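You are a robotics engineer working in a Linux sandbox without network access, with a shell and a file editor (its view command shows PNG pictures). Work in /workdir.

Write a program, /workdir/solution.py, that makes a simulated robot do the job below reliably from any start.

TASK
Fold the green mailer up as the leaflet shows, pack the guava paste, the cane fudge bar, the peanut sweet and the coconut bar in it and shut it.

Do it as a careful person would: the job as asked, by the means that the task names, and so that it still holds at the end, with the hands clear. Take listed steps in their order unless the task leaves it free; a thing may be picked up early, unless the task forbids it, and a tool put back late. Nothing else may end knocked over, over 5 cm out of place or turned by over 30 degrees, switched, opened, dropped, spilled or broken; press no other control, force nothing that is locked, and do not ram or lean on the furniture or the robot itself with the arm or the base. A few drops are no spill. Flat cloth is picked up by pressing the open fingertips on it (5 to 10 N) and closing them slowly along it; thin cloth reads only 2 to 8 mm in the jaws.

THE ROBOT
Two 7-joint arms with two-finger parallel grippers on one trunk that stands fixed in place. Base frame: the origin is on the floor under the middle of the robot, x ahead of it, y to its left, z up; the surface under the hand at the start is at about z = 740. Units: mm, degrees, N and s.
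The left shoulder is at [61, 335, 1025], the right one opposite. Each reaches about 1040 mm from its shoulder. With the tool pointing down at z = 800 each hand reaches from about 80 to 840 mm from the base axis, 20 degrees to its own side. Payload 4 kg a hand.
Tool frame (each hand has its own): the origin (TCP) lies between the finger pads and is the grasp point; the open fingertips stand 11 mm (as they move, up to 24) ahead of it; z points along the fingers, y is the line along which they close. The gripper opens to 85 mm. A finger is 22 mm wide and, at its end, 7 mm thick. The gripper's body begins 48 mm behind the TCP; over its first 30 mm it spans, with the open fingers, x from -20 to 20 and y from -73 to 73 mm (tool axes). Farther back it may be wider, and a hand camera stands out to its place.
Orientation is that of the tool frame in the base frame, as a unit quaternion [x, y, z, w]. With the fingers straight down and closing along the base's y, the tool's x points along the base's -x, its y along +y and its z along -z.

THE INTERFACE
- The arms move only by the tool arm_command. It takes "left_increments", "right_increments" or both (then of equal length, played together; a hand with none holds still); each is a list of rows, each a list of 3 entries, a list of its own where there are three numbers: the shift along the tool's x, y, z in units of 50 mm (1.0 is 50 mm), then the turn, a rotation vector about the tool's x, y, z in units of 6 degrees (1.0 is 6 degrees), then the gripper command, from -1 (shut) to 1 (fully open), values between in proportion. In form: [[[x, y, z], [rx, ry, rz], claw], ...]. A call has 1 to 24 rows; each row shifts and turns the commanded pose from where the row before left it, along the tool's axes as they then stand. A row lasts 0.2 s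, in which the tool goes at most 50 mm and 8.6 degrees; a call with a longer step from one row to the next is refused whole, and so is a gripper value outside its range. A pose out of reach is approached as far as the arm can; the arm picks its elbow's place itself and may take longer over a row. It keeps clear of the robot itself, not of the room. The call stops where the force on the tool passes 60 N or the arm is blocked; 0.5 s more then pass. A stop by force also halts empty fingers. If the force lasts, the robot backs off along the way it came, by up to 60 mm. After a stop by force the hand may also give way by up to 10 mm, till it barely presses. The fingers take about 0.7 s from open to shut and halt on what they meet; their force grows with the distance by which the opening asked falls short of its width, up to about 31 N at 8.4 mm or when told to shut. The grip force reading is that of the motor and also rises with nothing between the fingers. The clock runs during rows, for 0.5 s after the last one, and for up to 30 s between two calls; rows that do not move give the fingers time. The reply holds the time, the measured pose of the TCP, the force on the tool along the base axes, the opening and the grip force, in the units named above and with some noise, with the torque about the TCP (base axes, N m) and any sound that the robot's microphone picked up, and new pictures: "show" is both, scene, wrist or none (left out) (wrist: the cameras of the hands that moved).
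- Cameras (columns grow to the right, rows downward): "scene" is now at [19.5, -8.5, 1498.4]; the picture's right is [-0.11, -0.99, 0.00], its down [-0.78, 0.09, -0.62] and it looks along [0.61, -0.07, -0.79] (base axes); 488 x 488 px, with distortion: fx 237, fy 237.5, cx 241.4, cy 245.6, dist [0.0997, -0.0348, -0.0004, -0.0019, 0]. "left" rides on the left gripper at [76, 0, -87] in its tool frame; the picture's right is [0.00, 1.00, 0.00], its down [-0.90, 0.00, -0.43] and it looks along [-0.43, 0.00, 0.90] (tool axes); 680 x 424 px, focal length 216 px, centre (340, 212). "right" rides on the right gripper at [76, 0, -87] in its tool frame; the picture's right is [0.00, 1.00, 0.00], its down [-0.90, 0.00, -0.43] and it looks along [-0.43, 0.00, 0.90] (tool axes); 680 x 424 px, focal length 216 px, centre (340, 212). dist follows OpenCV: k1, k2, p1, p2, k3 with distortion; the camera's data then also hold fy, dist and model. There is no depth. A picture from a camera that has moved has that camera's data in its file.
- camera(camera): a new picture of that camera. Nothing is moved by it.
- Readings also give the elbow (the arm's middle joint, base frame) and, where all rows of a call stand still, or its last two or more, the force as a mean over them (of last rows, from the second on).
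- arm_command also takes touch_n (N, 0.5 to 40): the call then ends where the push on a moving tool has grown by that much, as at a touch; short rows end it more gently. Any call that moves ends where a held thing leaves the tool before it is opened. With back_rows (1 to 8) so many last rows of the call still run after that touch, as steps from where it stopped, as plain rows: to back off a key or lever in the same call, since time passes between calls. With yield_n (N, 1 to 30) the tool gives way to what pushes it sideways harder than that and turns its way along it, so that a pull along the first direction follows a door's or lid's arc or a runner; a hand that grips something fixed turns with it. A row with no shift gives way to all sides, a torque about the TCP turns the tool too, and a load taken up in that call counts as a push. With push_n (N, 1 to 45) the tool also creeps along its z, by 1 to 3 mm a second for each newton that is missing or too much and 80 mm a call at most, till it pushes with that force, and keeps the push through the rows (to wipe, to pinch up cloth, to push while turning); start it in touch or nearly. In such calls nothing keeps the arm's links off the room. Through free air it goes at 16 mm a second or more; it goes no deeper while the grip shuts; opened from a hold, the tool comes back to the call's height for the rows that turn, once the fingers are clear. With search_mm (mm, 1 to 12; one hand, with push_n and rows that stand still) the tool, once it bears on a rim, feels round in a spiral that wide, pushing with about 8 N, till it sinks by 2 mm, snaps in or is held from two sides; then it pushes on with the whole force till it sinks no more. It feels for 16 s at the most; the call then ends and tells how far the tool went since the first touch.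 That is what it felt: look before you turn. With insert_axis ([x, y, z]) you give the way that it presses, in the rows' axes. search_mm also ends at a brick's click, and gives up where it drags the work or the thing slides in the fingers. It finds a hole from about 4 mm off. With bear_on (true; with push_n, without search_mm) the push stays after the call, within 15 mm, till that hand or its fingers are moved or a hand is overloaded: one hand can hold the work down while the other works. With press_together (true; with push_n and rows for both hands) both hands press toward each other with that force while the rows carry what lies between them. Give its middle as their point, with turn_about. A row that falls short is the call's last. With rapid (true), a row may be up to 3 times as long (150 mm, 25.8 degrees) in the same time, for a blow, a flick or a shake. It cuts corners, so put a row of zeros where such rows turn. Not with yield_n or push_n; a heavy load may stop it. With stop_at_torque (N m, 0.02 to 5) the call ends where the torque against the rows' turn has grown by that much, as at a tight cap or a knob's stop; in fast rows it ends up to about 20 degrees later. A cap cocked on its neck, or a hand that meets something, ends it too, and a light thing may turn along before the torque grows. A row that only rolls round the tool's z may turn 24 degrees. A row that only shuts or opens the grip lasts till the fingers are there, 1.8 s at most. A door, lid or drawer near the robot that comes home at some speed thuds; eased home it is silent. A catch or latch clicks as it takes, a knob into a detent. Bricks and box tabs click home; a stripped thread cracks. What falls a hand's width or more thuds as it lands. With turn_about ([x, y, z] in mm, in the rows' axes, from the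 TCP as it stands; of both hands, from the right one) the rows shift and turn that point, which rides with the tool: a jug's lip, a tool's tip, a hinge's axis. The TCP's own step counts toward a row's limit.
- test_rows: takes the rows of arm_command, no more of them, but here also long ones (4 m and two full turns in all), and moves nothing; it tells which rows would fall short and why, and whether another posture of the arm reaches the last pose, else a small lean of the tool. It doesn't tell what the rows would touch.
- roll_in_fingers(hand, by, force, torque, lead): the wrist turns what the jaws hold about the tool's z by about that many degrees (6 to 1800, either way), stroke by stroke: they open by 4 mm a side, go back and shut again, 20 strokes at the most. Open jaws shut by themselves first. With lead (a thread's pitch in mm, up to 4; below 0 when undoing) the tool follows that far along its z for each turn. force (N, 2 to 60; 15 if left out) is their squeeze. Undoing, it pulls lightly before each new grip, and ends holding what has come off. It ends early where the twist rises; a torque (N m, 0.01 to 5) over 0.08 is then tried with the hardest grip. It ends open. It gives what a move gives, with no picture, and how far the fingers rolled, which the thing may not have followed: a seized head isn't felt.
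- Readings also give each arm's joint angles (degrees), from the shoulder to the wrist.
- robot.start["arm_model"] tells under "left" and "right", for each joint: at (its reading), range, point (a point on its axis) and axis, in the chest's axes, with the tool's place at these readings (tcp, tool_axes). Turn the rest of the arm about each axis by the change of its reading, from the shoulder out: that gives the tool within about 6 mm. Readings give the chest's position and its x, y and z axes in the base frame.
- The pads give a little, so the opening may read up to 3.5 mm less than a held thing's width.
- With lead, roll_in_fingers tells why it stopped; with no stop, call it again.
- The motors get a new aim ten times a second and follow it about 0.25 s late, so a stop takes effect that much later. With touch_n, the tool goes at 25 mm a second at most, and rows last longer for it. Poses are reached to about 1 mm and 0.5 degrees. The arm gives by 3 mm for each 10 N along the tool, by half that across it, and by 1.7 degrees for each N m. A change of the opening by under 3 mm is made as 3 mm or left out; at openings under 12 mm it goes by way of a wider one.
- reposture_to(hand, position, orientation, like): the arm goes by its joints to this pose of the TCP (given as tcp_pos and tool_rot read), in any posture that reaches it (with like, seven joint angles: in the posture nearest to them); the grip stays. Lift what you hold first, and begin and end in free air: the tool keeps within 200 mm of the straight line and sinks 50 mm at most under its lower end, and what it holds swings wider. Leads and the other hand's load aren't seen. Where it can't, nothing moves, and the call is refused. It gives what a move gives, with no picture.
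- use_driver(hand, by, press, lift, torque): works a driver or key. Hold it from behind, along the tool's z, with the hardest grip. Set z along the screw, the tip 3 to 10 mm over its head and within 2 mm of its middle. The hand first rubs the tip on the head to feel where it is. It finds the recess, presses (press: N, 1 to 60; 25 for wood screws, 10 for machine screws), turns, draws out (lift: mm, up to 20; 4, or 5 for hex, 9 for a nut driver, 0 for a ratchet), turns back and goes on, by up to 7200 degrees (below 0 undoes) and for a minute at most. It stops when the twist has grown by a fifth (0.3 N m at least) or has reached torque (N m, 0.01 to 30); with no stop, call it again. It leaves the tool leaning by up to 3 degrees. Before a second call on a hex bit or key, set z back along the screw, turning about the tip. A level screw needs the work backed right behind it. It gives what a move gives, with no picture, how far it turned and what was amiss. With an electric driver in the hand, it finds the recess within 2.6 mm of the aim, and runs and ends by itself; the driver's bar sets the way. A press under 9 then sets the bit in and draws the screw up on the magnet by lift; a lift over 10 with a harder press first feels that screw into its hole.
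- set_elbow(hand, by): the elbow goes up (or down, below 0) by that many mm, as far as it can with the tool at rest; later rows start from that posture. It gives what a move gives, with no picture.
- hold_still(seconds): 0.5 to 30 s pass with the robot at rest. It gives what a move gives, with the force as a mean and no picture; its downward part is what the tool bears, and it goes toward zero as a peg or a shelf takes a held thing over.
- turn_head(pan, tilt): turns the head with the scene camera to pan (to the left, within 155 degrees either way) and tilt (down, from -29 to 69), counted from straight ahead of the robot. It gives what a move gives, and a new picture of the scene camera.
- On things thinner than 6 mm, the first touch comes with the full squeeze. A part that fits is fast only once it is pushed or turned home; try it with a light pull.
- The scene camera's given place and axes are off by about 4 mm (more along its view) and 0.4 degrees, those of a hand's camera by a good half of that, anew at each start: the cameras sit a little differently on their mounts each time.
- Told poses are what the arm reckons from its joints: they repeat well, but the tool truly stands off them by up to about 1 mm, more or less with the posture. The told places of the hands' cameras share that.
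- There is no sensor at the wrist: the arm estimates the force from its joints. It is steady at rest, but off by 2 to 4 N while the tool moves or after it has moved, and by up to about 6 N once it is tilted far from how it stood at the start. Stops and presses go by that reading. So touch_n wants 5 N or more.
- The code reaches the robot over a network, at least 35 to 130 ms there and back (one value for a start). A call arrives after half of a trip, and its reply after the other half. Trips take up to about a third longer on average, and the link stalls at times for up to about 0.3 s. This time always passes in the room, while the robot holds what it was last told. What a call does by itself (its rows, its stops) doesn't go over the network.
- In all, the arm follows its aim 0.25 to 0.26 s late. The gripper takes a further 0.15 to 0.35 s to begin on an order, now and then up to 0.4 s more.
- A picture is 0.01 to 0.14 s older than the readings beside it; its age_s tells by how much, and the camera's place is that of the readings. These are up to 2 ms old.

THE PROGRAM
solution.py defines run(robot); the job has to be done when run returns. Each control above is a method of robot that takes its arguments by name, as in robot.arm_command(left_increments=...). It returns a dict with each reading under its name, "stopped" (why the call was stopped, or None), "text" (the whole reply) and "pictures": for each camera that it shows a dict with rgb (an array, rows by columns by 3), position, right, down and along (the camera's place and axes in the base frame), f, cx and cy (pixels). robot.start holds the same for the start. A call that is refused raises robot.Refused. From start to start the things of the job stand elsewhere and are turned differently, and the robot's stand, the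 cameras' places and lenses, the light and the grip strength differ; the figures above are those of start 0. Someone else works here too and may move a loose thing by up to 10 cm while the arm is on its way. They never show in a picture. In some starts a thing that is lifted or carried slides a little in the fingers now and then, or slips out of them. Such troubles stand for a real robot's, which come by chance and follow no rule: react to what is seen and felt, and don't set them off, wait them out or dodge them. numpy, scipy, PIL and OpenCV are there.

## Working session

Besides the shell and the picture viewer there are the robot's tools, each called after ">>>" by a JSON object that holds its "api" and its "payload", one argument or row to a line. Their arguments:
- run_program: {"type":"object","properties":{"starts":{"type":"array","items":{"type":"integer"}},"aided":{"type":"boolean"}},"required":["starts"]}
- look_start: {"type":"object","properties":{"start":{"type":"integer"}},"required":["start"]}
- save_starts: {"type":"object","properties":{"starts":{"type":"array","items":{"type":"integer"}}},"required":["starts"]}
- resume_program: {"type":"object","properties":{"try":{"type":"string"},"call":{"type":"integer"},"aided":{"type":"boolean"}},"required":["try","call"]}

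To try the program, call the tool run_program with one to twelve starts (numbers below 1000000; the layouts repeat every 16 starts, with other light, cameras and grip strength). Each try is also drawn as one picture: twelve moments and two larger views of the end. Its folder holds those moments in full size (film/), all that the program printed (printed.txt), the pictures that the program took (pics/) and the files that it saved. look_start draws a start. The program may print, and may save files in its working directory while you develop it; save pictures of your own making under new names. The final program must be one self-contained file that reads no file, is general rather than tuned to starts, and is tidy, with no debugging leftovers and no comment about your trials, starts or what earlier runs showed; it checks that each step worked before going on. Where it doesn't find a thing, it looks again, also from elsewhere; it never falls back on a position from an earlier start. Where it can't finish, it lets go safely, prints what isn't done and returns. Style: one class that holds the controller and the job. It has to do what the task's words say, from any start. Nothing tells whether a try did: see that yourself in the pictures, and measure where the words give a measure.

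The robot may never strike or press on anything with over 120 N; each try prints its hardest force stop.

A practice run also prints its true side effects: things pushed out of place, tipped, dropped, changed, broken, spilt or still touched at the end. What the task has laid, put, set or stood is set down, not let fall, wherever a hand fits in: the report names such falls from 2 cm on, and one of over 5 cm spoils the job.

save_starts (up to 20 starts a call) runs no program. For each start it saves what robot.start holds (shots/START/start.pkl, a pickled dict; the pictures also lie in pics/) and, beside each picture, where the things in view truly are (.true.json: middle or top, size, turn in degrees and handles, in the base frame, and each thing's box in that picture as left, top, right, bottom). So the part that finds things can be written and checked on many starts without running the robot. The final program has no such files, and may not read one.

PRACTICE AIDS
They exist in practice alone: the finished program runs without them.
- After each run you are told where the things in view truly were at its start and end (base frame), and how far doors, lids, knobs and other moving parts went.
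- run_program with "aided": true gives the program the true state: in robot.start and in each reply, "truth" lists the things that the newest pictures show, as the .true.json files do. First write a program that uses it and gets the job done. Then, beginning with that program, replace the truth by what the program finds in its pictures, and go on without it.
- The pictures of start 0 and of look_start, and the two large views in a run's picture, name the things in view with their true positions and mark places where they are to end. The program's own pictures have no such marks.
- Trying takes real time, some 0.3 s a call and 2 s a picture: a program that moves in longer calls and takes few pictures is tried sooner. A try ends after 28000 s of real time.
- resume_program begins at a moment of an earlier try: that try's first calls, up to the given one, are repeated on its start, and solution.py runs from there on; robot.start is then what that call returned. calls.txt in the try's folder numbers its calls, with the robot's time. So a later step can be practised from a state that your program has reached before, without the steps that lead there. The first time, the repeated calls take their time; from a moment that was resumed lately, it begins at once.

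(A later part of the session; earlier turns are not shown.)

>>> {"api": "run_program", "payload": {
  "starts": [194,195,196,197,198,199,200,201,202,203,204,205]
}}

```text
start 194: the program ran to its end; ended at 659 s after 385 calls; force stops 0; side effects: none; picture: runs/064_start194/film.png
truly, at the start (base frame, mm): green mailer middle [568.0, 10.0, 741.0], turned -103.0 degrees; guava paste middle [513.0, 286.0, 750.0], turned 119.0 degrees; green mailer inside top [572.0, 9.0, 743.0], turned -103.0 degrees; cane fudge bar middle [716.0, 413.0, 750.0], turned -156.0 degrees; peanut sweet middle [746.0, -202.0, 749.0], turned -146.0 degrees; coconut bar middle [655.0, -416.0, 749.0], turned -84.0 degrees; green mailer left front ear middle [515.0, 139.0, 741.0], turned to -0.0 degrees (shut 90.0, open 0.0); green mailer front wall middle [488.0, 29.0, 741.0], turned to 0.0 degrees (shut 90.0, open 0.0); green mailer right front ear middle [463.0, -82.0, 741.0], turned to -0.0 degrees (shut 90.0, open 0.0); green mailer right inner wall middle [526.0, -172.0, 741.0], turned to 0.0 degrees (shut 90.0, open 0.0); green mailer right wall top middle [533.0, -141.0, 741.0], turned to 0.0 degrees (shut 90.0, open 0.0); green mailer right outer wall middle [541.0, -109.0, 741.0], turned to -0.0 degrees (shut 90.0, open 0.0); green mailer left outer wall middle [596.0, 130.0, 741.0], turned to -0.0 degrees (shut 90.0, open 0.0); green mailer left wall top middle [603.0, 161.0, 741.0], turned to 0.0 degrees (shut 90.0, open 0.0); green mailer left inner wall middle [611.0, 192.0, 741.0], turned to 0.0 degrees (shut 90.0, open 0.0); green mailer right back ear middle [622.0, -119.0, 741.0], turned to 0.0 degrees (shut 90.0, open 0.0)
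truly, at the end (base frame, mm): green mailer left wall top middle [591.0, 89.0, 799.0], turned to 90.6 degrees (shut 90.0, open 0.0); green mailer right wall top middle [596.0, -92.0, 800.0], turned to 90.5 degrees (shut 90.0, open 0.0); green mailer left outer wall middle [591.0, 92.0, 771.0], turned to 89.5 degrees (shut 90.0, open 0.0); green mailer right outer wall middle [596.0, -95.0, 771.0], turned to 89.5 degrees (shut 90.0, open 0.0); green mailer left lid wing middle [592.0, 81.0, 776.0], turned to 88.9 degrees (shut 90.0, open 0.0); green mailer right lid wing middle [597.0, -84.0, 776.0], turned to 88.9 degrees (shut 90.0, open 0.0); green mailer left inner wall middle [591.0, 85.0, 771.0], turned to 88.7 degrees (shut 90.0, open 0.0); green mailer right inner wall middle [596.0, -88.0, 771.0], turned to 88.8 degrees (shut 90.0, open 0.0); green mailer lid middle [594.0, -1.0, 797.0], turned to 91.5 degrees (shut 90.0, open 0.0); green mailer back wall middle [647.0, 0.0, 771.0], turned to 91.0 degrees (shut 90.0, open 0.0); green mailer front wall middle [539.0, -3.0, 770.0], turned to 89.3 degrees (shut 90.0, open 0.0); green mailer tuck flap middle [542.0, -3.0, 769.0], turned to 88.1 degrees (shut 90.0, open 0.0); clothes brush middle [560.0, -620.0, 755.0], turned -82.0 degrees
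truly, parts that move: green mailer left front ear turns from 90 (shut) to 0 (open) degrees: -0 at the start, -27.9 to 169.4 on the way, 89.5 at the end; green mailer front wall turns from 90 (shut) to 0 (open) degrees: 0 at the start, -2.9 to 146.7 on the way, 89.3 at the end; green mailer right front ear turns from 90 (shut) to 0 (open) degrees: -0 at the start, -27.9 to 171.8 on the way, 89.5 at the end; green mailer right inner wall turns from 90 (shut) to 0 (open) degrees: 0 at the start, 0 to 109.3 on the way, 88.8 at the end; green mailer right wall top turns from 90 (shut) to 0 (open) degrees: 0 at the start, 0 to 99 on the way, 90.5 at the end; green mailer right outer wall turns from 90 (shut) to 0 (open) degrees: -0 at the start, -0 to 90.5 on the way, 89.5 at the end; green mailer left outer wall turns from 90 (shut) to 0 (open) degrees: -0 at the start, -0 to 90.5 on the way, 89.5 at the end; green mailer left wall top turns from 90 (shut) to 0 (open) degrees: 0 at the start, 0 to 97.5 on the way, 90.6 at the end
The mailer is folded, packed and shut.

start 195: the program ran to its end; ended at 687 s after 390 calls; force stops 0; side effects: none; picture: runs/064_start195/film.png
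truly, at the start (base frame, mm): green mailer middle [543.0, -52.0, 741.0], turned -80.0 degrees; guava paste middle [770.0, 221.0, 750.0], turned -34.0 degrees; green mailer inside top [547.0, -51.0, 743.0], turned -80.0 degrees; cane fudge bar middle [482.0, 336.0, 750.0], turned -71.0 degrees; peanut sweet middle [728.0, -284.0, 749.0], turned -154.0 degrees; coconut bar middle [591.0, -328.0, 749.0], turned -46.0 degrees; green mailer left inner wall middle [510.0, 132.0, 741.0], turned to 0.0 degrees (shut 90.0, open 0.0); green mailer left wall top middle [516.0, 101.0, 741.0], turned to 0.0 degrees (shut 90.0, open 0.0); green mailer left outer wall middle [521.0, 69.0, 741.0], turned to -0.0 degrees (shut 90.0, open 0.0); green mailer left back ear middle [603.0, 74.0, 741.0], turned to 0.0 degrees (shut 90.0, open 0.0); green mailer left front ear middle [442.0, 46.0, 741.0], turned to -0.0 degrees (shut 90.0, open 0.0); green mailer left lid wing middle [687.0, 79.0, 741.0], turned to 0.0 degrees (shut 90.0, open 0.0); green mailer back wall middle [625.0, -37.0, 741.0], turned to -0.0 degrees (shut 90.0, open 0.0); green mailer front wall middle [461.0, -67.0, 741.0], turned to 0.0 degrees (shut 90.0, open 0.0); green mailer right front ear middle [483.0, -178.0, 741.0], turned to -0.0 degrees (shut 90.0, open 0.0); green mailer right inner wall middle [576.0, -236.0, 741.0], turned to 0.0 degrees (shut 90.0, open 0.0)
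truly, at the end (base frame, mm): green mailer left wall top middle [593.0, 89.0, 799.0], turned to 91.7 degrees (shut 90.0, open 0.0); green mailer right wall top middle [598.0, -91.0, 800.0], turned to 89.5 degrees (shut 90.0, open 0.0); green mailer left outer wall middle [593.0, 92.0, 771.0], turned to 89.5 degrees (shut 90.0, open 0.0); green mailer right outer wall middle [598.0, -95.0, 771.0], turned to 89.5 degrees (shut 90.0, open 0.0); green mailer left lid wing middle [594.0, 81.0, 776.0], turned to 88.9 degrees (shut 90.0, open 0.0); green mailer right lid wing middle [599.0, -83.0, 776.0], turned to 88.9 degrees (shut 90.0, open 0.0); green mailer left inner wall middle [593.0, 85.0, 771.0], turned to 87.5 degrees (shut 90.0, open 0.0); green mailer right inner wall middle [598.0, -87.0, 771.0], turned to 89.8 degrees (shut 90.0, open 0.0); green mailer lid middle [596.0, -1.0, 797.0], turned to 91.5 degrees (shut 90.0, open 0.0); green mailer back wall middle [649.0, 0.0, 771.0], turned to 91.0 degrees (shut 90.0, open 0.0); green mailer front wall middle [541.0, -3.0, 770.0], turned to 89.3 degrees (shut 90.0, open 0.0); green mailer tuck flap middle [544.0, -3.0, 769.0], turned to 88.0 degrees (shut 90.0, open 0.0); clothes brush middle [560.0, -620.0, 755.0], turned -82.0 degrees
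truly, parts that move: green mailer left inner wall turns from 90 (shut) to 0 (open) degrees: 0 at the start, 0 to 108.3 on the way, 87.5 at the end; green mailer left wall top turns from 90 (shut) to 0 (open) degrees: 0 at the start, 0 to 97.7 on the way, 91.7 at the end; green mailer left outer wall turns from 90 (shut) to 0 (open) degrees: -0 at the start, -0 to 90.5 on the way, 89.5 at the end; green mailer left back ear turns from 90 (shut) to 0 (open) degrees: 0 at the start, -27.9 to 168.8 on the way, 89.5 at the end; green mailer left front ear turns from 90 (shut) to 0 (open) degrees: -0 at the start, -25 to 171.6 on the way, 89.5 at the end; green mailer left lid wing turns from 90 (shut) to 0 (open) degrees: 0 at the start, -0.4 to 93 on the way, 88.9 at the end; green mailer back wall turns from 90 (shut) to 0 (open) degrees: -0 at the start, -0.3 to 146.9 on the way, 91 at the end; green mailer front wall turns from 90 (shut) to 0 (open) degrees: 0 at the start, -2.8 to 145.3 on the way, 89.3 at the end
The mailer is folded, packed and shut.

start 196: the program ran to its end; ended at 655 s after 356 calls; force stops 0; side effects: none; picture: runs/064_start196/film.png
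truly, at the start (base frame, mm): green mailer middle [541.0, -27.0, 741.0], turned -94.0 degrees; guava paste middle [527.0, 384.0, 750.0], turned -169.0 degrees; green mailer inside top [545.0, -27.0, 743.0], turned -94.0 degrees; cane fudge bar middle [697.0, 335.0, 750.0], turned 157.0 degrees; peanut sweet middle [769.0, -223.0, 749.0], turned -179.0 degrees; coconut bar middle [585.0, -348.0, 749.0], turned 168.0 degrees; green mailer right inner wall middle [528.0, -213.0, 741.0], turned to 0.0 degrees (shut 90.0, open 0.0); green mailer right wall top middle [530.0, -182.0, 741.0], turned to 0.0 degrees (shut 90.0, open 0.0); green mailer right outer wall middle [532.0, -149.0, 741.0], turned to -0.0 degrees (shut 90.0, open 0.0); green mailer right front ear middle [452.0, -135.0, 741.0], turned to -0.0 degrees (shut 90.0, open 0.0); green mailer right back ear middle [615.0, -146.0, 741.0], turned to 0.0 degrees (shut 90.0, open 0.0); green mailer front wall middle [458.0, -22.0, 741.0], turned to 0.0 degrees (shut 90.0, open 0.0); green mailer right lid wing middle [698.0, -141.0, 741.0], turned to 0.0 degrees (shut 90.0, open 0.0); green mailer back wall middle [624.0, -33.0, 741.0], turned to -0.0 degrees (shut 90.0, open 0.0); green mailer lid middle [705.0, -38.0, 741.0], turned to -0.0 degrees (shut 90.0, open 0.0); green mailer left inner wall middle [553.0, 159.0, 741.0], turned to 0.0 degrees (shut 90.0, open 0.0)
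truly, at the end (base frame, mm): green mailer right wall top middle [596.0, -89.0, 799.0], turned to 93.4 degrees (shut 90.0, open 0.0); green mailer left wall top middle [591.0, 91.0, 800.0], turned to 89.3 degrees (shut 90.0, open 0.0); green mailer right outer wall middle [596.0, -93.0, 771.0], turned to 89.5 degrees (shut 90.0, open 0.0); green mailer right lid wing middle [597.0, -82.0, 776.0], turned to 88.9 degrees (shut 90.0, open 0.0); green mailer left outer wall middle [591.0, 94.0, 771.0], turned to 89.5 degrees (shut 90.0, open 0.0); green mailer right inner wall middle [596.0, -86.0, 771.0], turned to 85.9 degrees (shut 90.0, open 0.0); green mailer left lid wing middle [592.0, 83.0, 776.0], turned to 88.9 degrees (shut 90.0, open 0.0); green mailer left inner wall middle [591.0, 87.0, 771.0], turned to 90.0 degrees (shut 90.0, open 0.0); green mailer lid middle [594.0, 1.0, 797.0], turned to 91.5 degrees (shut 90.0, open 0.0); green mailer back wall middle [647.0, 2.0, 771.0], turned to 91.0 degrees (shut 90.0, open 0.0); green mailer front wall middle [539.0, -1.0, 770.0], turned to 89.3 degrees (shut 90.0, open 0.0); green mailer tuck flap middle [542.0, -1.0, 769.0], turned to 88.0 degrees (shut 90.0, open 0.0)
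truly, parts that move: green mailer right inner wall turns from 90 (shut) to 0 (open) degrees: 0 at the start, 0 to 108.2 on the way, 85.9 at the end; green mailer right wall top turns from 90 (shut) to 0 (open) degrees: 0 at the start, 0 to 99.1 on the way, 93.4 at the end; green mailer right outer wall turns from 90 (shut) to 0 (open) degrees: -0 at the start, -0 to 90.4 on the way, 89.5 at the end; green mailer right front ear turns from 90 (shut) to 0 (open) degrees: -0 at the start, -27 to 172 on the way, 89.5 at the end; green mailer right back ear turns from 90 (shut) to 0 (open) degrees: 0 at the start, -27.9 to 169.8 on the way, 89.5 at the end; green mailer front wall turns from 90 (shut) to 0 (open) degrees: 0 at the start, -3 to 146 on the way, 89.3 at the end; green mailer right lid wing turns from 90 (shut) to 0 (open) degrees: 0 at the start, 0 to 92.7 on the way, 88.9 at the end; green mailer back wall turns from 90 (shut) to 0 (open) degrees: -0 at the start, -0.4 to 146.7 on the way, 91 at the end
The mailer is folded, packed and shut.

start 197: the program ran to its end; ended at 725 s after 432 calls; force stops 0; side effects: none; picture: runs/064_start197/film.png
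truly, at the start (base frame, mm): green mailer middle [559.0, -18.0, 741.0], turned -108.0 degrees; guava paste middle [643.0, 394.0, 750.0], turned -101.0 degrees; green mailer inside top [563.0, -19.0, 743.0], turned -108.0 degrees; cane fudge bar middle [817.0, 178.0, 750.0], turned -113.0 degrees; peanut sweet middle [481.0, -312.0, 749.0], turned -47.0 degrees; coconut bar middle [742.0, -303.0, 749.0], turned 82.0 degrees; green mailer right inner wall middle [500.0, -195.0, 741.0], turned to 0.0 degrees (shut 90.0, open 0.0); green mailer right wall top middle [510.0, -165.0, 741.0], turned to 0.0 degrees (shut 90.0, open 0.0); green mailer right outer wall middle [520.0, -134.0, 741.0], turned to -0.0 degrees (shut 90.0, open 0.0); green mailer left front ear middle [517.0, 116.0, 741.0], turned to -0.0 degrees (shut 90.0, open 0.0); green mailer right back ear middle [600.0, -152.0, 741.0], turned to 0.0 degrees (shut 90.0, open 0.0); green mailer left inner wall middle [618.0, 159.0, 741.0], turned to 0.0 degrees (shut 90.0, open 0.0); green mailer left wall top middle [608.0, 129.0, 741.0], turned to 0.0 degrees (shut 90.0, open 0.0); green mailer right front ear middle [445.0, -100.0, 741.0], turned to -0.0 degrees (shut 90.0, open 0.0); green mailer left outer wall middle [598.0, 98.0, 741.0], turned to -0.0 degrees (shut 90.0, open 0.0); green mailer front wall middle [480.0, 8.0, 741.0], turned to 0.0 degrees (shut 90.0, open 0.0)
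truly, at the end (base frame, mm): green mailer left wall top middle [592.0, 90.0, 799.0], turned to 91.7 degrees (shut 90.0, open 0.0); green mailer right wall top middle [596.0, -91.0, 799.0], turned to 92.5 degrees (shut 90.0, open 0.0); green mailer left outer wall middle [592.0, 93.0, 771.0], turned to 89.5 degrees (shut 90.0, open 0.0); green mailer right outer wall middle [596.0, -94.0, 771.0], turned to 89.5 degrees (shut 90.0, open 0.0); green mailer left lid wing middle [593.0, 82.0, 776.0], turned to 88.9 degrees (shut 90.0, open 0.0); green mailer right lid wing middle [596.0, -83.0, 776.0], turned to 88.9 degrees (shut 90.0, open 0.0); green mailer left inner wall middle [592.0, 86.0, 771.0], turned to 87.6 degrees (shut 90.0, open 0.0); green mailer right inner wall middle [596.0, -87.0, 771.0], turned to 86.8 degrees (shut 90.0, open 0.0); green mailer lid middle [594.0, -1.0, 797.0], turned to 91.5 degrees (shut 90.0, open 0.0); green mailer back wall middle [647.0, 1.0, 771.0], turned to 91.0 degrees (shut 90.0, open 0.0); green mailer front wall middle [539.0, -2.0, 770.0], turned to 89.3 degrees (shut 90.0, open 0.0); green mailer tuck flap middle [542.0, -2.0, 769.0], turned to 88.0 degrees (shut 90.0, open 0.0); leaflet middle [930.0, -94.0, 873.0], turned -86.0 degrees; clothes brush middle [560.0, -620.0, 755.0], turned -82.0 degrees
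truly, parts that move: green mailer right inner wall turns from 90 (shut) to 0 (open) degrees: 0 at the start, 0 to 106.8 on the way, 86.8 at the end; green mailer right wall top turns from 90 (shut) to 0 (open) degrees: 0 at the start, 0 to 98.8 on the way, 92.5 at the end; green mailer right outer wall turns from 90 (shut) to 0 (open) degrees: -0 at the start, -0 to 90.5 on the way, 89.5 at the end; green mailer left front ear turns from 90 (shut) to 0 (open) degrees: -0 at the start, -26.7 to 171.5 on the way, 89.5 at the end; green mailer right back ear turns from 90 (shut) to 0 (open) degrees: 0 at the start, -26.7 to 168.6 on the way, 89.5 at the end; green mailer left inner wall turns from 90 (shut) to 0 (open) degrees: 0 at the start, 0 to 108.8 on the way, 87.6 at the end; green mailer left wall top turns from 90 (shut) to 0 (open) degrees: 0 at the start, 0 to 94.1 on the way, 91.7 at the end; green mailer right front ear turns from 90 (shut) to 0 (open) degrees: -0 at the start, -26.7 to 172 on the way, 89.5 at the end
The mailer is folded, packed and shut.

start 198: the program ran to its end; ended at 749 s after 483 calls; force stops 0; side effects: none; picture: runs/064_start198/film.png
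truly, at the start (base frame, mm): green mailer middle [649.0, -67.0, 741.0], turned 57.0 degrees; guava paste middle [517.0, 295.0, 750.0], turned 157.0 degrees; green mailer inside top [646.0, -64.0, 743.0], turned 57.0 degrees; cane fudge bar middle [653.0, 260.0, 750.0], turned 170.0 degrees; peanut sweet middle [700.0, -321.0, 749.0], turned -152.0 degrees; coconut bar middle [478.0, -285.0, 749.0], turned 4.0 degrees; green mailer left inner wall middle [548.0, -223.0, 741.0], turned to 0.0 degrees (shut 90.0, open 0.0); green mailer left wall top middle [565.0, -197.0, 741.0], turned to 0.0 degrees (shut 90.0, open 0.0); green mailer left outer wall middle [582.0, -169.0, 741.0], turned to -0.0 degrees (shut 90.0, open 0.0); green mailer left back ear middle [519.0, -118.0, 741.0], turned to 0.0 degrees (shut 90.0, open 0.0); green mailer left front ear middle [656.0, -206.0, 741.0], turned to -0.0 degrees (shut 90.0, open 0.0); green mailer right lid wing middle [566.0, 110.0, 741.0], turned to 0.0 degrees (shut 90.0, open 0.0); green mailer tuck flap middle [446.0, 65.0, 741.0], turned to -0.0 degrees (shut 90.0, open 0.0); green mailer left lid wing middle [454.0, -63.0, 741.0], turned to 0.0 degrees (shut 90.0, open 0.0); green mailer lid middle [511.0, 23.0, 741.0], turned to -0.0 degrees (shut 90.0, open 0.0); green mailer right back ear middle [642.0, 73.0, 741.0], turned to 0.0 degrees (shut 90.0, open 0.0)
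truly, at the end (base frame, mm): green mailer left wall top middle [588.0, 92.0, 800.0], turned to 87.5 degrees (shut 90.0, open 0.0); green mailer right wall top middle [595.0, -89.0, 799.0], turned to 92.1 degrees (shut 90.0, open 0.0); green mailer right outer wall middle [595.0, -92.0, 771.0], turned to 89.5 degrees (shut 90.0, open 0.0); green mailer left outer wall middle [588.0, 95.0, 771.0], turned to 89.5 degrees (shut 90.0, open 0.0); green mailer right lid wing middle [596.0, -81.0, 776.0], turned to 88.9 degrees (shut 90.0, open 0.0); green mailer left lid wing middle [590.0, 84.0, 776.0], turned to 88.9 degrees (shut 90.0, open 0.0); green mailer left inner wall middle [589.0, 88.0, 771.0], turned to 91.8 degrees (shut 90.0, open 0.0); green mailer right inner wall middle [595.0, -85.0, 771.0], turned to 87.2 degrees (shut 90.0, open 0.0); green mailer lid middle [592.0, 1.0, 797.0], turned to 91.5 degrees (shut 90.0, open 0.0); green mailer back wall middle [645.0, 3.0, 771.0], turned to 91.0 degrees (shut 90.0, open 0.0); green mailer front wall middle [537.0, -1.0, 770.0], turned to 89.3 degrees (shut 90.0, open 0.0); green mailer tuck flap middle [540.0, -1.0, 769.0], turned to 88.1 degrees (shut 90.0, open 0.0); leaflet middle [953.0, -98.0, 873.0], turned -92.0 degrees; clothes brush middle [560.0, -620.0, 755.0], turned -82.0 degrees
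truly, parts that move: green mailer left inner wall turns from 90 (shut) to 0 (open) degrees: 0 at the start, 0 to 110 on the way, 91.8 at the end; green mailer left wall top turns from 90 (shut) to 0 (open) degrees: 0 at the start, 0 to 96.4 on the way, 87.5 at the end; green mailer left outer wall turns from 90 (shut) to 0 (open) degrees: -0 at the start, -0 to 90.6 on the way, 89.5 at the end; green mailer left back ear turns from 90 (shut) to 0 (open) degrees: 0 at the start, -27.1 to 169.7 on the way, 89.5 at the end; green mailer left front ear turns from 90 (shut) to 0 (open) degrees: -0 at the start, -25.9 to 171.6 on the way, 89.5 at the end; green mailer right lid wing turns from 90 (shut) to 0 (open) degrees: 0 at the start, 0 to 92.8 on the way, 88.9 at the end; green mailer tuck flap turns from 90 (shut) to 0 (open) degrees: -0 at the start, -1 to 111.8 on the way, 88.1 at the end; green mailer left lid wing turns from 90 (shut) to 0 (open) degrees: 0 at the start, -0.3 to 92.9 on the way, 88.9 at the end
The mailer is folded, packed and shut.

start 199: the program ran to its end; ended at 651 s after 378 calls; force stops 0; side effects: none; picture: runs/064_start199/film.png
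truly, at the start (base frame, mm): green mailer middle [572.0, -114.0, 741.0], turned -75.0 degrees; guava paste middle [535.0, 185.0, 750.0], turned -59.0 degrees; green mailer inside top [576.0, -113.0, 743.0], turned -75.0 degrees; cane fudge bar middle [714.0, 202.0, 750.0], turned 14.0 degrees; peanut sweet middle [520.0, -349.0, 749.0], turned -44.0 degrees; coconut bar middle [773.0, -356.0, 749.0], turned -69.0 degrees; green mailer left inner wall middle [523.0, 66.0, 741.0], turned to 0.0 degrees (shut 90.0, open 0.0); green mailer left wall top middle [531.0, 35.0, 741.0], turned to 0.0 degrees (shut 90.0, open 0.0); green mailer right front ear middle [523.0, -245.0, 741.0], turned to -0.0 degrees (shut 90.0, open 0.0); green mailer left front ear middle [463.0, -26.0, 741.0], turned to -0.0 degrees (shut 90.0, open 0.0); green mailer left outer wall middle [540.0, 4.0, 741.0], turned to -0.0 degrees (shut 90.0, open 0.0); green mailer right wall top middle [613.0, -264.0, 741.0], turned to 0.0 degrees (shut 90.0, open 0.0); green mailer right inner wall middle [621.0, -294.0, 741.0], turned to 0.0 degrees (shut 90.0, open 0.0); green mailer left back ear middle [621.0, 17.0, 741.0], turned to 0.0 degrees (shut 90.0, open 0.0); green mailer right outer wall middle [604.0, -232.0, 741.0], turned to -0.0 degrees (shut 90.0, open 0.0); green mailer front wall middle [492.0, -136.0, 741.0], turned to 0.0 degrees (shut 90.0, open 0.0)
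truly, at the end (base frame, mm): green mailer right wall top middle [597.0, -91.0, 799.0], turned to 93.6 degrees (shut 90.0, open 0.0); green mailer left wall top middle [592.0, 89.0, 799.0], turned to 92.6 degrees (shut 90.0, open 0.0); green mailer right outer wall middle [597.0, -95.0, 771.0], turned to 89.5 degrees (shut 90.0, open 0.0); green mailer left outer wall middle [592.0, 92.0, 771.0], turned to 89.5 degrees (shut 90.0, open 0.0); green mailer right lid wing middle [598.0, -83.0, 776.0], turned to 88.9 degrees (shut 90.0, open 0.0); green mailer left lid wing middle [593.0, 81.0, 776.0], turned to 88.9 degrees (shut 90.0, open 0.0); green mailer right inner wall middle [597.0, -87.0, 771.0], turned to 85.7 degrees (shut 90.0, open 0.0); green mailer left inner wall middle [592.0, 85.0, 771.0], turned to 86.7 degrees (shut 90.0, open 0.0); green mailer lid middle [595.0, -1.0, 797.0], turned to 91.5 degrees (shut 90.0, open 0.0); green mailer back wall middle [648.0, 0.0, 771.0], turned to 91.0 degrees (shut 90.0, open 0.0); green mailer front wall middle [540.0, -3.0, 770.0], turned to 89.3 degrees (shut 90.0, open 0.0); green mailer tuck flap middle [543.0, -2.0, 769.0], turned to 88.0 degrees (shut 90.0, open 0.0); leaflet middle [956.0, -212.0, 873.0], turned -93.0 degrees
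truly, parts that move: green mailer left inner wall turns from 90 (shut) to 0 (open) degrees: 0 at the start, 0 to 108.5 on the way, 86.7 at the end; green mailer left wall top turns from 90 (shut) to 0 (open) degrees: 0 at the start, 0 to 94.4 on the way, 92.6 at the end; green mailer right front ear turns from 90 (shut) to 0 (open) degrees: -0 at the start, -26.4 to 171.7 on the way, 89.5 at the end; green mailer left front ear turns from 90 (shut) to 0 (open) degrees: -0 at the start, -26.4 to 172 on the way, 89.5 at the end; green mailer left outer wall turns from 90 (shut) to 0 (open) degrees: -0 at the start, -0 to 90.6 on the way, 89.5 at the end; green mailer right wall top turns from 90 (shut) to 0 (open) degrees: 0 at the start, 0 to 99 on the way, 93.6 at the end; green mailer right inner wall turns from 90 (shut) to 0 (open) degrees: 0 at the start, 0 to 108 on the way, 85.7 at the end; green mailer left back ear turns from 90 (shut) to 0 (open) degrees: 0 at the start, -26.4 to 168.7 on the way, 89.5 at the end
The mailer is folded, packed and shut.

start 200: the program ran to its end; ended at 740 s after 448 calls; force stops 0; side effects: none; picture: runs/064_start200/film.png
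truly, at the start (base frame, mm): green mailer middle [578.0, -11.0, 741.0], turned -53.0 degrees; guava paste middle [803.0, 299.0, 750.0], turned -64.0 degrees; green mailer inside top [582.0, -8.0, 743.0], turned -53.0 degrees; cane fudge bar middle [596.0, 225.0, 750.0], turned 68.0 degrees; peanut sweet middle [599.0, -327.0, 749.0], turned 136.0 degrees; coconut bar middle [471.0, -269.0, 749.0], turned -103.0 degrees; green mailer left lid wing middle [649.0, 171.0, 741.0], turned to 0.0 degrees (shut 90.0, open 0.0); green mailer left back ear middle [576.0, 129.0, 741.0], turned to 0.0 degrees (shut 90.0, open 0.0); green mailer left inner wall middle [467.0, 139.0, 741.0], turned to 0.0 degrees (shut 90.0, open 0.0); green mailer left wall top middle [486.0, 113.0, 741.0], turned to 0.0 degrees (shut 90.0, open 0.0); green mailer left outer wall middle [505.0, 87.0, 741.0], turned to -0.0 degrees (shut 90.0, open 0.0); green mailer lid middle [710.0, 88.0, 741.0], turned to -0.0 degrees (shut 90.0, open 0.0); green mailer front wall middle [512.0, -60.0, 741.0], turned to 0.0 degrees (shut 90.0, open 0.0); green mailer back wall middle [645.0, 39.0, 741.0], turned to -0.0 degrees (shut 90.0, open 0.0); green mailer tuck flap middle [773.0, 134.0, 741.0], turned to -0.0 degrees (shut 90.0, open 0.0); green mailer right front ear middle [581.0, -151.0, 741.0], turned to -0.0 degrees (shut 90.0, open 0.0)
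truly, at the end (base frame, mm): green mailer left wall top middle [590.0, 90.0, 799.0], turned to 92.3 degrees (shut 90.0, open 0.0); green mailer right wall top middle [596.0, -90.0, 799.0], turned to 93.6 degrees (shut 90.0, open 0.0); green mailer left outer wall middle [590.0, 93.0, 771.0], turned to 89.5 degrees (shut 90.0, open 0.0); green mailer right outer wall middle [596.0, -94.0, 771.0], turned to 89.5 degrees (shut 90.0, open 0.0); green mailer left lid wing middle [591.0, 82.0, 776.0], turned to 88.9 degrees (shut 90.0, open 0.0); green mailer right lid wing middle [597.0, -82.0, 776.0], turned to 88.9 degrees (shut 90.0, open 0.0); green mailer left inner wall middle [590.0, 86.0, 771.0], turned to 87.0 degrees (shut 90.0, open 0.0); green mailer right inner wall middle [596.0, -87.0, 771.0], turned to 85.7 degrees (shut 90.0, open 0.0); green mailer lid middle [593.0, 0.0, 797.0], turned to 91.5 degrees (shut 90.0, open 0.0); green mailer back wall middle [646.0, 2.0, 771.0], turned to 91.0 degrees (shut 90.0, open 0.0); green mailer front wall middle [538.0, -2.0, 770.0], turned to 89.3 degrees (shut 90.0, open 0.0); green mailer tuck flap middle [542.0, -2.0, 769.0], turned to 88.0 degrees (shut 90.0, open 0.0); clothes brush middle [560.0, -620.0, 755.0], turned -82.0 degrees
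truly, parts that move: green mailer left lid wing turns from 90 (shut) to 0 (open) degrees: 0 at the start, -0.3 to 93.4 on the way, 88.9 at the end; green mailer left back ear turns from 90 (shut) to 0 (open) degrees: 0 at the start, -27.4 to 171.1 on the way, 89.5 at the end; green mailer left inner wall turns from 90 (shut) to 0 (open) degrees: 0 at the start, 0 to 107.1 on the way, 87 at the end; green mailer left wall top turns from 90 (shut) to 0 (open) degrees: 0 at the start, 0 to 94.8 on the way, 92.3 at the end; green mailer left outer wall turns from 90 (shut) to 0 (open) degrees: -0 at the start, -0 to 90.5 on the way, 89.5 at the end; green mailer lid turns from 90 (shut) to 0 (open) degrees: -0 at the start, -10.4 to 91.5 on the way, 91.5 at the end; green mailer front wall turns from 90 (shut) to 0 (open) degrees: 0 at the start, -2.7 to 146.8 on the way, 89.3 at the end; green mailer back wall turns from 90 (shut) to 0 (open) degrees: -0 at the start, -0.3 to 146.1 on the way, 91 at the end
The mailer is folded, packed and shut.

start 201: the program ran to its end; ended at 670 s after 368 calls; force stops 0; side effects: none; picture: runs/064_start201/film.png
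truly, at the start (base frame, mm): green mailer middle [582.0, 45.0, 741.0], turned -85.0 degrees; guava paste middle [639.0, 301.0, 750.0], turned -105.0 degrees; green mailer inside top [586.0, 46.0, 743.0], turned -85.0 degrees; cane fudge bar middle [461.0, 252.0, 750.0], turned 164.0 degrees; peanut sweet middle [744.0, -169.0, 749.0], turned -25.0 degrees; coconut bar middle [766.0, -373.0, 749.0], turned 6.0 degrees; green mailer left front ear middle [491.0, 152.0, 741.0], turned to -0.0 degrees (shut 90.0, open 0.0); green mailer left wall top middle [570.0, 200.0, 741.0], turned to 0.0 degrees (shut 90.0, open 0.0); green mailer left inner wall middle [567.0, 231.0, 741.0], turned to 0.0 degrees (shut 90.0, open 0.0); green mailer left outer wall middle [572.0, 167.0, 741.0], turned to -0.0 degrees (shut 90.0, open 0.0); green mailer left back ear middle [654.0, 165.0, 741.0], turned to 0.0 degrees (shut 90.0, open 0.0); green mailer right inner wall middle [597.0, -141.0, 741.0], turned to 0.0 degrees (shut 90.0, open 0.0); green mailer right front ear middle [509.0, -74.0, 741.0], turned to -0.0 degrees (shut 90.0, open 0.0); green mailer right wall top middle [594.0, -109.0, 741.0], turned to 0.0 degrees (shut 90.0, open 0.0); green mailer front wall middle [499.0, 39.0, 741.0], turned to 0.0 degrees (shut 90.0, open 0.0); green mailer right outer wall middle [592.0, -77.0, 741.0], turned to -0.0 degrees (shut 90.0, open 0.0)
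truly, at the end (base frame, mm): green mailer left wall top middle [590.0, 90.0, 800.0], turned to 87.7 degrees (shut 90.0, open 0.0); green mailer right wall top middle [596.0, -90.0, 800.0], turned to 89.2 degrees (shut 90.0, open 0.0); green mailer left outer wall middle [590.0, 94.0, 771.0], turned to 89.5 degrees (shut 90.0, open 0.0); green mailer right outer wall middle [596.0, -93.0, 771.0], turned to 89.5 degrees (shut 90.0, open 0.0); green mailer left lid wing middle [591.0, 83.0, 776.0], turned to 88.9 degrees (shut 90.0, open 0.0); green mailer right lid wing middle [596.0, -82.0, 776.0], turned to 88.9 degrees (shut 90.0, open 0.0); green mailer left inner wall middle [590.0, 87.0, 771.0], turned to 91.6 degrees (shut 90.0, open 0.0); green mailer right inner wall middle [595.0, -86.0, 771.0], turned to 90.1 degrees (shut 90.0, open 0.0); green mailer lid middle [593.0, 0.0, 797.0], turned to 91.5 degrees (shut 90.0, open 0.0); green mailer back wall middle [646.0, 2.0, 771.0], turned to 91.0 degrees (shut 90.0, open 0.0); green mailer front wall middle [539.0, -1.0, 770.0], turned to 89.3 degrees (shut 90.0, open 0.0); green mailer tuck flap middle [542.0, -1.0, 769.0], turned to 88.0 degrees (shut 90.0, open 0.0); leaflet middle [951.0, -74.0, 873.0], turned -88.0 degrees; clothes brush middle [560.0, -620.0, 755.0], turned -82.0 degrees
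truly, parts that move: green mailer left front ear turns from 90 (shut) to 0 (open) degrees: -0 at the start, -26.5 to 172 on the way, 89.5 at the end; green mailer left wall top turns from 90 (shut) to 0 (open) degrees: 0 at the start, 0 to 95.2 on the way, 87.7 at the end; green mailer left inner wall turns from 90 (shut) to 0 (open) degrees: 0 at the start, 0 to 108.6 on the way, 91.6 at the end; green mailer left outer wall turns from 90 (shut) to 0 (open) degrees: -0 at the start, -0 to 90.5 on the way, 89.5 at the end; green mailer left back ear turns from 90 (shut) to 0 (open) degrees: 0 at the start, -26.9 to 170.1 on the way, 89.5 at the end; green mailer right inner wall turns from 90 (shut) to 0 (open) degrees: 0 at the start, 0 to 108.7 on the way, 90.1 at the end; green mailer right front ear turns from 90 (shut) to 0 (open) degrees: -0 at the start, -26.5 to 171.2 on the way, 89.5 at the end; green mailer right wall top turns from 90 (shut) to 0 (open) degrees: 0 at the start, 0 to 99.2 on the way, 89.2 at the end
The mailer is folded, packed and shut.

start 202: the program ran to its end; ended at 647 s after 360 calls; force stops 0; side effects: none; picture: runs/064_start202/film.png
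truly, at the start (base frame, mm): green mailer middle [569.0, -45.0, 741.0], turned -87.0 degrees; guava paste middle [524.0, 336.0, 750.0], turned -89.0 degrees; green mailer inside top [573.0, -44.0, 743.0], turned -87.0 degrees; cane fudge bar middle [772.0, 323.0, 750.0], turned -90.0 degrees; peanut sweet middle [505.0, -361.0, 749.0], turned 149.0 degrees; coconut bar middle [772.0, -266.0, 749.0], turned 136.0 degrees; green mailer right front ear middle [494.0, -163.0, 741.0], turned to -0.0 degrees (shut 90.0, open 0.0); green mailer right inner wall middle [580.0, -231.0, 741.0], turned to 0.0 degrees (shut 90.0, open 0.0); green mailer right wall top middle [578.0, -199.0, 741.0], turned to 0.0 degrees (shut 90.0, open 0.0); green mailer right outer wall middle [576.0, -167.0, 741.0], turned to -0.0 degrees (shut 90.0, open 0.0); green mailer right back ear middle [657.0, -154.0, 741.0], turned to 0.0 degrees (shut 90.0, open 0.0); green mailer front wall middle [487.0, -49.0, 741.0], turned to 0.0 degrees (shut 90.0, open 0.0); green mailer left front ear middle [482.0, 64.0, 741.0], turned to -0.0 degrees (shut 90.0, open 0.0); green mailer left inner wall middle [559.0, 142.0, 741.0], turned to 0.0 degrees (shut 90.0, open 0.0); green mailer left wall top middle [561.0, 110.0, 741.0], turned to 0.0 degrees (shut 90.0, open 0.0); green mailer left outer wall middle [563.0, 78.0, 741.0], turned to -0.0 degrees (shut 90.0, open 0.0)
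truly, at the end (base frame, mm): green mailer right wall top middle [597.0, -90.0, 799.0], turned to 91.9 degrees (shut 90.0, open 0.0); green mailer left wall top middle [591.0, 91.0, 800.0], turned to 89.0 degrees (shut 90.0, open 0.0); green mailer right outer wall middle [597.0, -93.0, 771.0], turned to 89.5 degrees (shut 90.0, open 0.0); green mailer left outer wall middle [591.0, 94.0, 771.0], turned to 89.5 degrees (shut 90.0, open 0.0); green mailer right lid wing middle [598.0, -82.0, 776.0], turned to 88.9 degrees (shut 90.0, open 0.0); green mailer left lid wing middle [592.0, 83.0, 776.0], turned to 88.9 degrees (shut 90.0, open 0.0); green mailer right inner wall middle [597.0, -86.0, 771.0], turned to 87.4 degrees (shut 90.0, open 0.0); green mailer left inner wall middle [591.0, 87.0, 771.0], turned to 90.3 degrees (shut 90.0, open 0.0); green mailer lid middle [595.0, 1.0, 797.0], turned to 91.5 degrees (shut 90.0, open 0.0); green mailer back wall middle [648.0, 2.0, 771.0], turned to 91.0 degrees (shut 90.0, open 0.0); green mailer front wall middle [540.0, -1.0, 770.0], turned to 89.3 degrees (shut 90.0, open 0.0); green mailer tuck flap middle [543.0, -1.0, 769.0], turned to 88.0 degrees (shut 90.0, open 0.0); clothes brush middle [560.0, -620.0, 755.0], turned -82.0 degrees
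truly, parts that move: green mailer right front ear turns from 90 (shut) to 0 (open) degrees: -0 at the start, -25.4 to 170.9 on the way, 89.5 at the end; green mailer right inner wall turns from 90 (shut) to 0 (open) degrees: 0 at the start, 0 to 108.8 on the way, 87.4 at the end; green mailer right wall top turns from 90 (shut) to 0 (open) degrees: 0 at the start, 0 to 99.1 on the way, 91.9 at the end; green mailer right outer wall turns from 90 (shut) to 0 (open) degrees: -0 at the start, -0 to 90.4 on the way, 89.5 at the end; green mailer right back ear turns from 90 (shut) to 0 (open) degrees: 0 at the start, -27.9 to 170.2 on the way, 89.5 at the end; green mailer front wall turns from 90 (shut) to 0 (open) degrees: 0 at the start, -2.9 to 145.4 on the way, 89.3 at the end; green mailer left front ear turns from 90 (shut) to 0 (open) degrees: -0 at the start, -25.4 to 171.4 on the way, 89.5 at the end; green mailer left inner wall turns from 90 (shut) to 0 (open) degrees: 0 at the start, 0 to 109.1 on the way, 90.3 at the end
The mailer is folded, packed and shut.

start 203: the program ran to its end; ended at 1728 s after 1028 calls; force stops 0; side effects: none; picture: runs/064_start203/film.png
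truly, at the start (base frame, mm): green mailer middle [570.0, -106.0, 741.0], turned -111.0 degrees; guava paste middle [833.0, 140.0, 750.0], turned -118.0 degrees; green mailer inside top [574.0, -107.0, 743.0], turned -111.0 degrees; cane fudge bar middle [632.0, 192.0, 750.0], turned -99.0 degrees; peanut sweet middle [635.0, -471.0, 749.0], turned -76.0 degrees; coconut bar middle [829.0, -419.0, 749.0], turned 19.0 degrees; green mailer left front ear middle [535.0, 30.0, 741.0], turned to -0.0 degrees (shut 90.0, open 0.0); green mailer left inner wall middle [638.0, 68.0, 741.0], turned to 0.0 degrees (shut 90.0, open 0.0); green mailer left wall top middle [626.0, 39.0, 741.0], turned to 0.0 degrees (shut 90.0, open 0.0); green mailer left outer wall middle [615.0, 8.0, 741.0], turned to -0.0 degrees (shut 90.0, open 0.0); green mailer right inner wall middle [503.0, -280.0, 741.0], turned to 0.0 degrees (shut 90.0, open 0.0); green mailer front wall middle [493.0, -76.0, 741.0], turned to 0.0 degrees (shut 90.0, open 0.0); green mailer right wall top middle [514.0, -250.0, 741.0], turned to 0.0 degrees (shut 90.0, open 0.0); green mailer left back ear middle [688.0, -29.0, 741.0], turned to 0.0 degrees (shut 90.0, open 0.0); green mailer right outer wall middle [526.0, -220.0, 741.0], turned to -0.0 degrees (shut 90.0, open 0.0); green mailer right front ear middle [453.0, -182.0, 741.0], turned to -0.0 degrees (shut 90.0, open 0.0)
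truly, at the end (base frame, mm): green mailer left wall top middle [589.0, 89.0, 799.0], turned to 92.3 degrees (shut 90.0, open 0.0); green mailer right wall top middle [597.0, -92.0, 799.0], turned to 93.6 degrees (shut 90.0, open 0.0); green mailer left outer wall middle [589.0, 92.0, 771.0], turned to 89.5 degrees (shut 90.0, open 0.0); green mailer right outer wall middle [597.0, -95.0, 771.0], turned to 89.5 degrees (shut 90.0, open 0.0); green mailer left lid wing middle [591.0, 81.0, 776.0], turned to 88.9 degrees (shut 90.0, open 0.0); green mailer right lid wing middle [598.0, -84.0, 776.0], turned to 88.9 degrees (shut 90.0, open 0.0); green mailer left inner wall middle [590.0, 85.0, 771.0], turned to 87.0 degrees (shut 90.0, open 0.0); green mailer right inner wall middle [597.0, -88.0, 771.0], turned to 85.7 degrees (shut 90.0, open 0.0); green mailer lid middle [594.0, -2.0, 797.0], turned to 91.5 degrees (shut 90.0, open 0.0); green mailer back wall middle [647.0, 1.0, 771.0], turned to 91.1 degrees (shut 90.0, open 0.0); green mailer front wall middle [539.0, -4.0, 770.0], turned to 89.3 degrees (shut 90.0, open 0.0); green mailer tuck flap middle [542.0, -4.0, 769.0], turned to 88.0 degrees (shut 90.0, open 0.0)
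truly, parts that move: green mailer left front ear turns from 90 (shut) to 0 (open) degrees: -0 at the start, -24.4 to 170 on the way, 89.5 at the end; green mailer left inner wall turns from 90 (shut) to 0 (open) degrees: 0 at the start, 0 to 109.8 on the way, 87 at the end; green mailer left wall top turns from 90 (shut) to 0 (open) degrees: 0 at the start, 0 to 94 on the way, 92.3 at the end; green mailer left outer wall turns from 90 (shut) to 0 (open) degrees: -0 at the start, -0 to 90.5 on the way, 89.5 at the end; green mailer right inner wall turns from 90 (shut) to 0 (open) degrees: 0 at the start, 0 to 107.6 on the way, 85.7 at the end; green mailer front wall turns from 90 (shut) to 0 (open) degrees: 0 at the start, -3 to 145.1 on the way, 89.3 at the end; green mailer right wall top turns from 90 (shut) to 0 (open) degrees: 0 at the start, 0 to 98.8 on the way, 93.6 at the end; green mailer left back ear turns from 90 (shut) to 0 (open) degrees: 0 at the start, -26.8 to 171 on the way, 89.5 at the end
Trouble in bringing the mailer to the table's edge: the guava paste stays in the way
Trouble in bringing the mailer to the table's edge: the guava paste stays in the way
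The mailer is folded, packed and shut.

start 204: the program ran to its end; ended at 794 s after 528 calls; force stops 0; side effects: none; picture: runs/064_start204/film.png
truly, at the start (base frame, mm): green mailer middle [676.0, -17.0, 741.0], turned 64.0 degrees; guava paste middle [493.0, 349.0, 750.0], turned -164.0 degrees; green mailer inside top [672.0, -15.0, 743.0], turned 64.0 degrees; cane fudge bar middle [612.0, 362.0, 750.0], turned -180.0 degrees; peanut sweet middle [726.0, -359.0, 749.0], turned -144.0 degrees; coconut bar middle [580.0, -304.0, 749.0], turned 105.0 degrees; green mailer right lid wing middle [572.0, 148.0, 741.0], turned to 0.0 degrees (shut 90.0, open 0.0); green mailer left lid wing middle [482.0, -38.0, 741.0], turned to 0.0 degrees (shut 90.0, open 0.0); green mailer left back ear middle [553.0, -84.0, 741.0], turned to 0.0 degrees (shut 90.0, open 0.0); green mailer tuck flap middle [458.0, 88.0, 741.0], turned to -0.0 degrees (shut 90.0, open 0.0); green mailer left inner wall middle [594.0, -185.0, 741.0], turned to 0.0 degrees (shut 90.0, open 0.0); green mailer left wall top middle [608.0, -157.0, 741.0], turned to 0.0 degrees (shut 90.0, open 0.0); green mailer lid middle [528.0, 54.0, 741.0], turned to -0.0 degrees (shut 90.0, open 0.0); green mailer left outer wall middle [622.0, -127.0, 741.0], turned to -0.0 degrees (shut 90.0, open 0.0); green mailer right back ear middle [652.0, 121.0, 741.0], turned to 0.0 degrees (shut 90.0, open 0.0); green mailer back wall middle [601.0, 19.0, 741.0], turned to -0.0 degrees (shut 90.0, open 0.0)
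truly, at the end (base frame, mm): green mailer right wall top middle [600.0, -88.0, 799.0], turned to 91.0 degrees (shut 90.0, open 0.0); green mailer left wall top middle [593.0, 92.0, 799.0], turned to 92.0 degrees (shut 90.0, open 0.0); green mailer right outer wall middle [601.0, -91.0, 771.0], turned to 89.5 degrees (shut 90.0, open 0.0); green mailer left outer wall middle [593.0, 95.0, 771.0], turned to 89.5 degrees (shut 90.0, open 0.0); green mailer right lid wing middle [601.0, -80.0, 776.0], turned to 88.9 degrees (shut 90.0, open 0.0); green mailer left lid wing middle [594.0, 84.0, 776.0], turned to 88.9 degrees (shut 90.0, open 0.0); green mailer right inner wall middle [600.0, -84.0, 771.0], turned to 88.3 degrees (shut 90.0, open 0.0); green mailer left inner wall middle [593.0, 88.0, 771.0], turned to 87.3 degrees (shut 90.0, open 0.0); green mailer lid middle [597.0, 2.0, 797.0], turned to 91.5 degrees (shut 90.0, open 0.0); green mailer back wall middle [650.0, 4.0, 771.0], turned to 91.0 degrees (shut 90.0, open 0.0); green mailer front wall middle [542.0, 0.0, 770.0], turned to 89.3 degrees (shut 90.0, open 0.0); green mailer tuck flap middle [545.0, 0.0, 769.0], turned to 88.0 degrees (shut 90.0, open 0.0)
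truly, parts that move: green mailer right lid wing turns from 90 (shut) to 0 (open) degrees: 0 at the start, 0 to 92.6 on the way, 88.9 at the end; green mailer left lid wing turns from 90 (shut) to 0 (open) degrees: 0 at the start, -0.4 to 92.7 on the way, 88.9 at the end; green mailer left back ear turns from 90 (shut) to 0 (open) degrees: 0 at the start, -27.9 to 169 on the way, 89.5 at the end; green mailer tuck flap turns from 90 (shut) to 0 (open) degrees: -0 at the start, -1.5 to 112.2 on the way, 88 at the end; green mailer left inner wall turns from 90 (shut) to 0 (open) degrees: 0 at the start, 0 to 109.7 on the way, 87.3 at the end; green mailer left wall top turns from 90 (shut) to 0 (open) degrees: 0 at the start, 0 to 97.6 on the way, 92 at the end; green mailer lid turns from 90 (shut) to 0 (open) degrees: -0 at the start, -10.7 to 91.5 on the way, 91.5 at the end; green mailer left outer wall turns from 90 (shut) to 0 (open) degrees: -0 at the start, -0 to 90.5 on the way, 89.5 at the end
The mailer is folded, packed and shut.

start 205: the program ran to its end; ended at 656 s after 399 calls; force stops 0; side effects: none; picture: runs/064_start205/film.png
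truly, at the start (base frame, mm): green mailer middle [543.0, -45.0, 741.0], turned -76.0 degrees; guava paste middle [697.0, 325.0, 750.0], turned 16.0 degrees; green mailer inside top [546.0, -44.0, 743.0], turned -76.0 degrees; cane fudge bar middle [565.0, 278.0, 750.0], turned 42.0 degrees; peanut sweet middle [735.0, -254.0, 749.0], turned 109.0 degrees; coconut bar middle [631.0, -357.0, 749.0], turned 172.0 degrees; green mailer right inner wall middle [587.0, -226.0, 741.0], turned to 0.0 degrees (shut 90.0, open 0.0); green mailer right wall top middle [580.0, -195.0, 741.0], turned to 0.0 degrees (shut 90.0, open 0.0); green mailer right front ear middle [491.0, -175.0, 741.0], turned to -0.0 degrees (shut 90.0, open 0.0); green mailer right outer wall middle [572.0, -164.0, 741.0], turned to -0.0 degrees (shut 90.0, open 0.0); green mailer left inner wall middle [498.0, 136.0, 741.0], turned to 0.0 degrees (shut 90.0, open 0.0); green mailer left wall top middle [505.0, 106.0, 741.0], turned to 0.0 degrees (shut 90.0, open 0.0); green mailer right back ear middle [649.0, -135.0, 741.0], turned to 0.0 degrees (shut 90.0, open 0.0); green mailer left outer wall middle [513.0, 74.0, 741.0], turned to -0.0 degrees (shut 90.0, open 0.0); green mailer left back ear middle [594.0, 85.0, 741.0], turned to 0.0 degrees (shut 90.0, open 0.0); green mailer left front ear middle [436.0, 46.0, 741.0], turned to -0.0 degrees (shut 90.0, open 0.0)
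truly, at the end (base frame, mm): green mailer right wall top middle [598.0, -91.0, 800.0], turned to 89.1 degrees (shut 90.0, open 0.0); green mailer left wall top middle [591.0, 90.0, 800.0], turned to 86.4 degrees (shut 90.0, open 0.0); green mailer right outer wall middle [598.0, -94.0, 771.0], turned to 89.5 degrees (shut 90.0, open 0.0); green mailer left outer wall middle [591.0, 93.0, 771.0], turned to 89.5 degrees (shut 90.0, open 0.0); green mailer right lid wing middle [599.0, -83.0, 776.0], turned to 88.9 degrees (shut 90.0, open 0.0); green mailer left lid wing middle [592.0, 82.0, 776.0], turned to 88.9 degrees (shut 90.0, open 0.0); green mailer right inner wall middle [598.0, -87.0, 771.0], turned to 90.2 degrees (shut 90.0, open 0.0); green mailer left inner wall middle [591.0, 86.0, 771.0], turned to 92.8 degrees (shut 90.0, open 0.0); green mailer lid middle [595.0, 0.0, 797.0], turned to 91.5 degrees (shut 90.0, open 0.0); green mailer back wall middle [648.0, 2.0, 771.0], turned to 91.0 degrees (shut 90.0, open 0.0); green mailer front wall middle [540.0, -3.0, 770.0], turned to 89.3 degrees (shut 90.0, open 0.0); green mailer tuck flap middle [543.0, -2.0, 769.0], turned to 88.0 degrees (shut 90.0, open 0.0); leaflet middle [952.0, -51.0, 873.0], turned -86.0 degrees; clothes brush middle [560.0, -620.0, 755.0], turned -82.0 degrees
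truly, parts that move: green mailer right inner wall turns from 90 (shut) to 0 (open) degrees: 0 at the start, 0 to 109.3 on the way, 90.2 at the end; green mailer right wall top turns from 90 (shut) to 0 (open) degrees: 0 at the start, 0 to 99.2 on the way, 89.1 at the end; green mailer right front ear turns from 90 (shut) to 0 (open) degrees: -0 at the start, -25.5 to 172 on the way, 89.5 at the end; green mailer right outer wall turns from 90 (shut) to 0 (open) degrees: -0 at the start, -0 to 90.4 on the way, 89.5 at the end; green mailer left inner wall turns from 90 (shut) to 0 (open) degrees: 0 at the start, 0 to 108.8 on the way, 92.8 at the end; green mailer left wall top turns from 90 (shut) to 0 (open) degrees: 0 at the start, 0 to 96.6 on the way, 86.4 at the end; green mailer right back ear turns from 90 (shut) to 0 (open) degrees: 0 at the start, -27.9 to 167.7 on the way, 89.5 at the end; green mailer left outer wall turns from 90 (shut) to 0 (open) degrees: -0 at the start, -0 to 90.5 on the way, 89.5 at the end
The mailer is folded, packed and shut.
```

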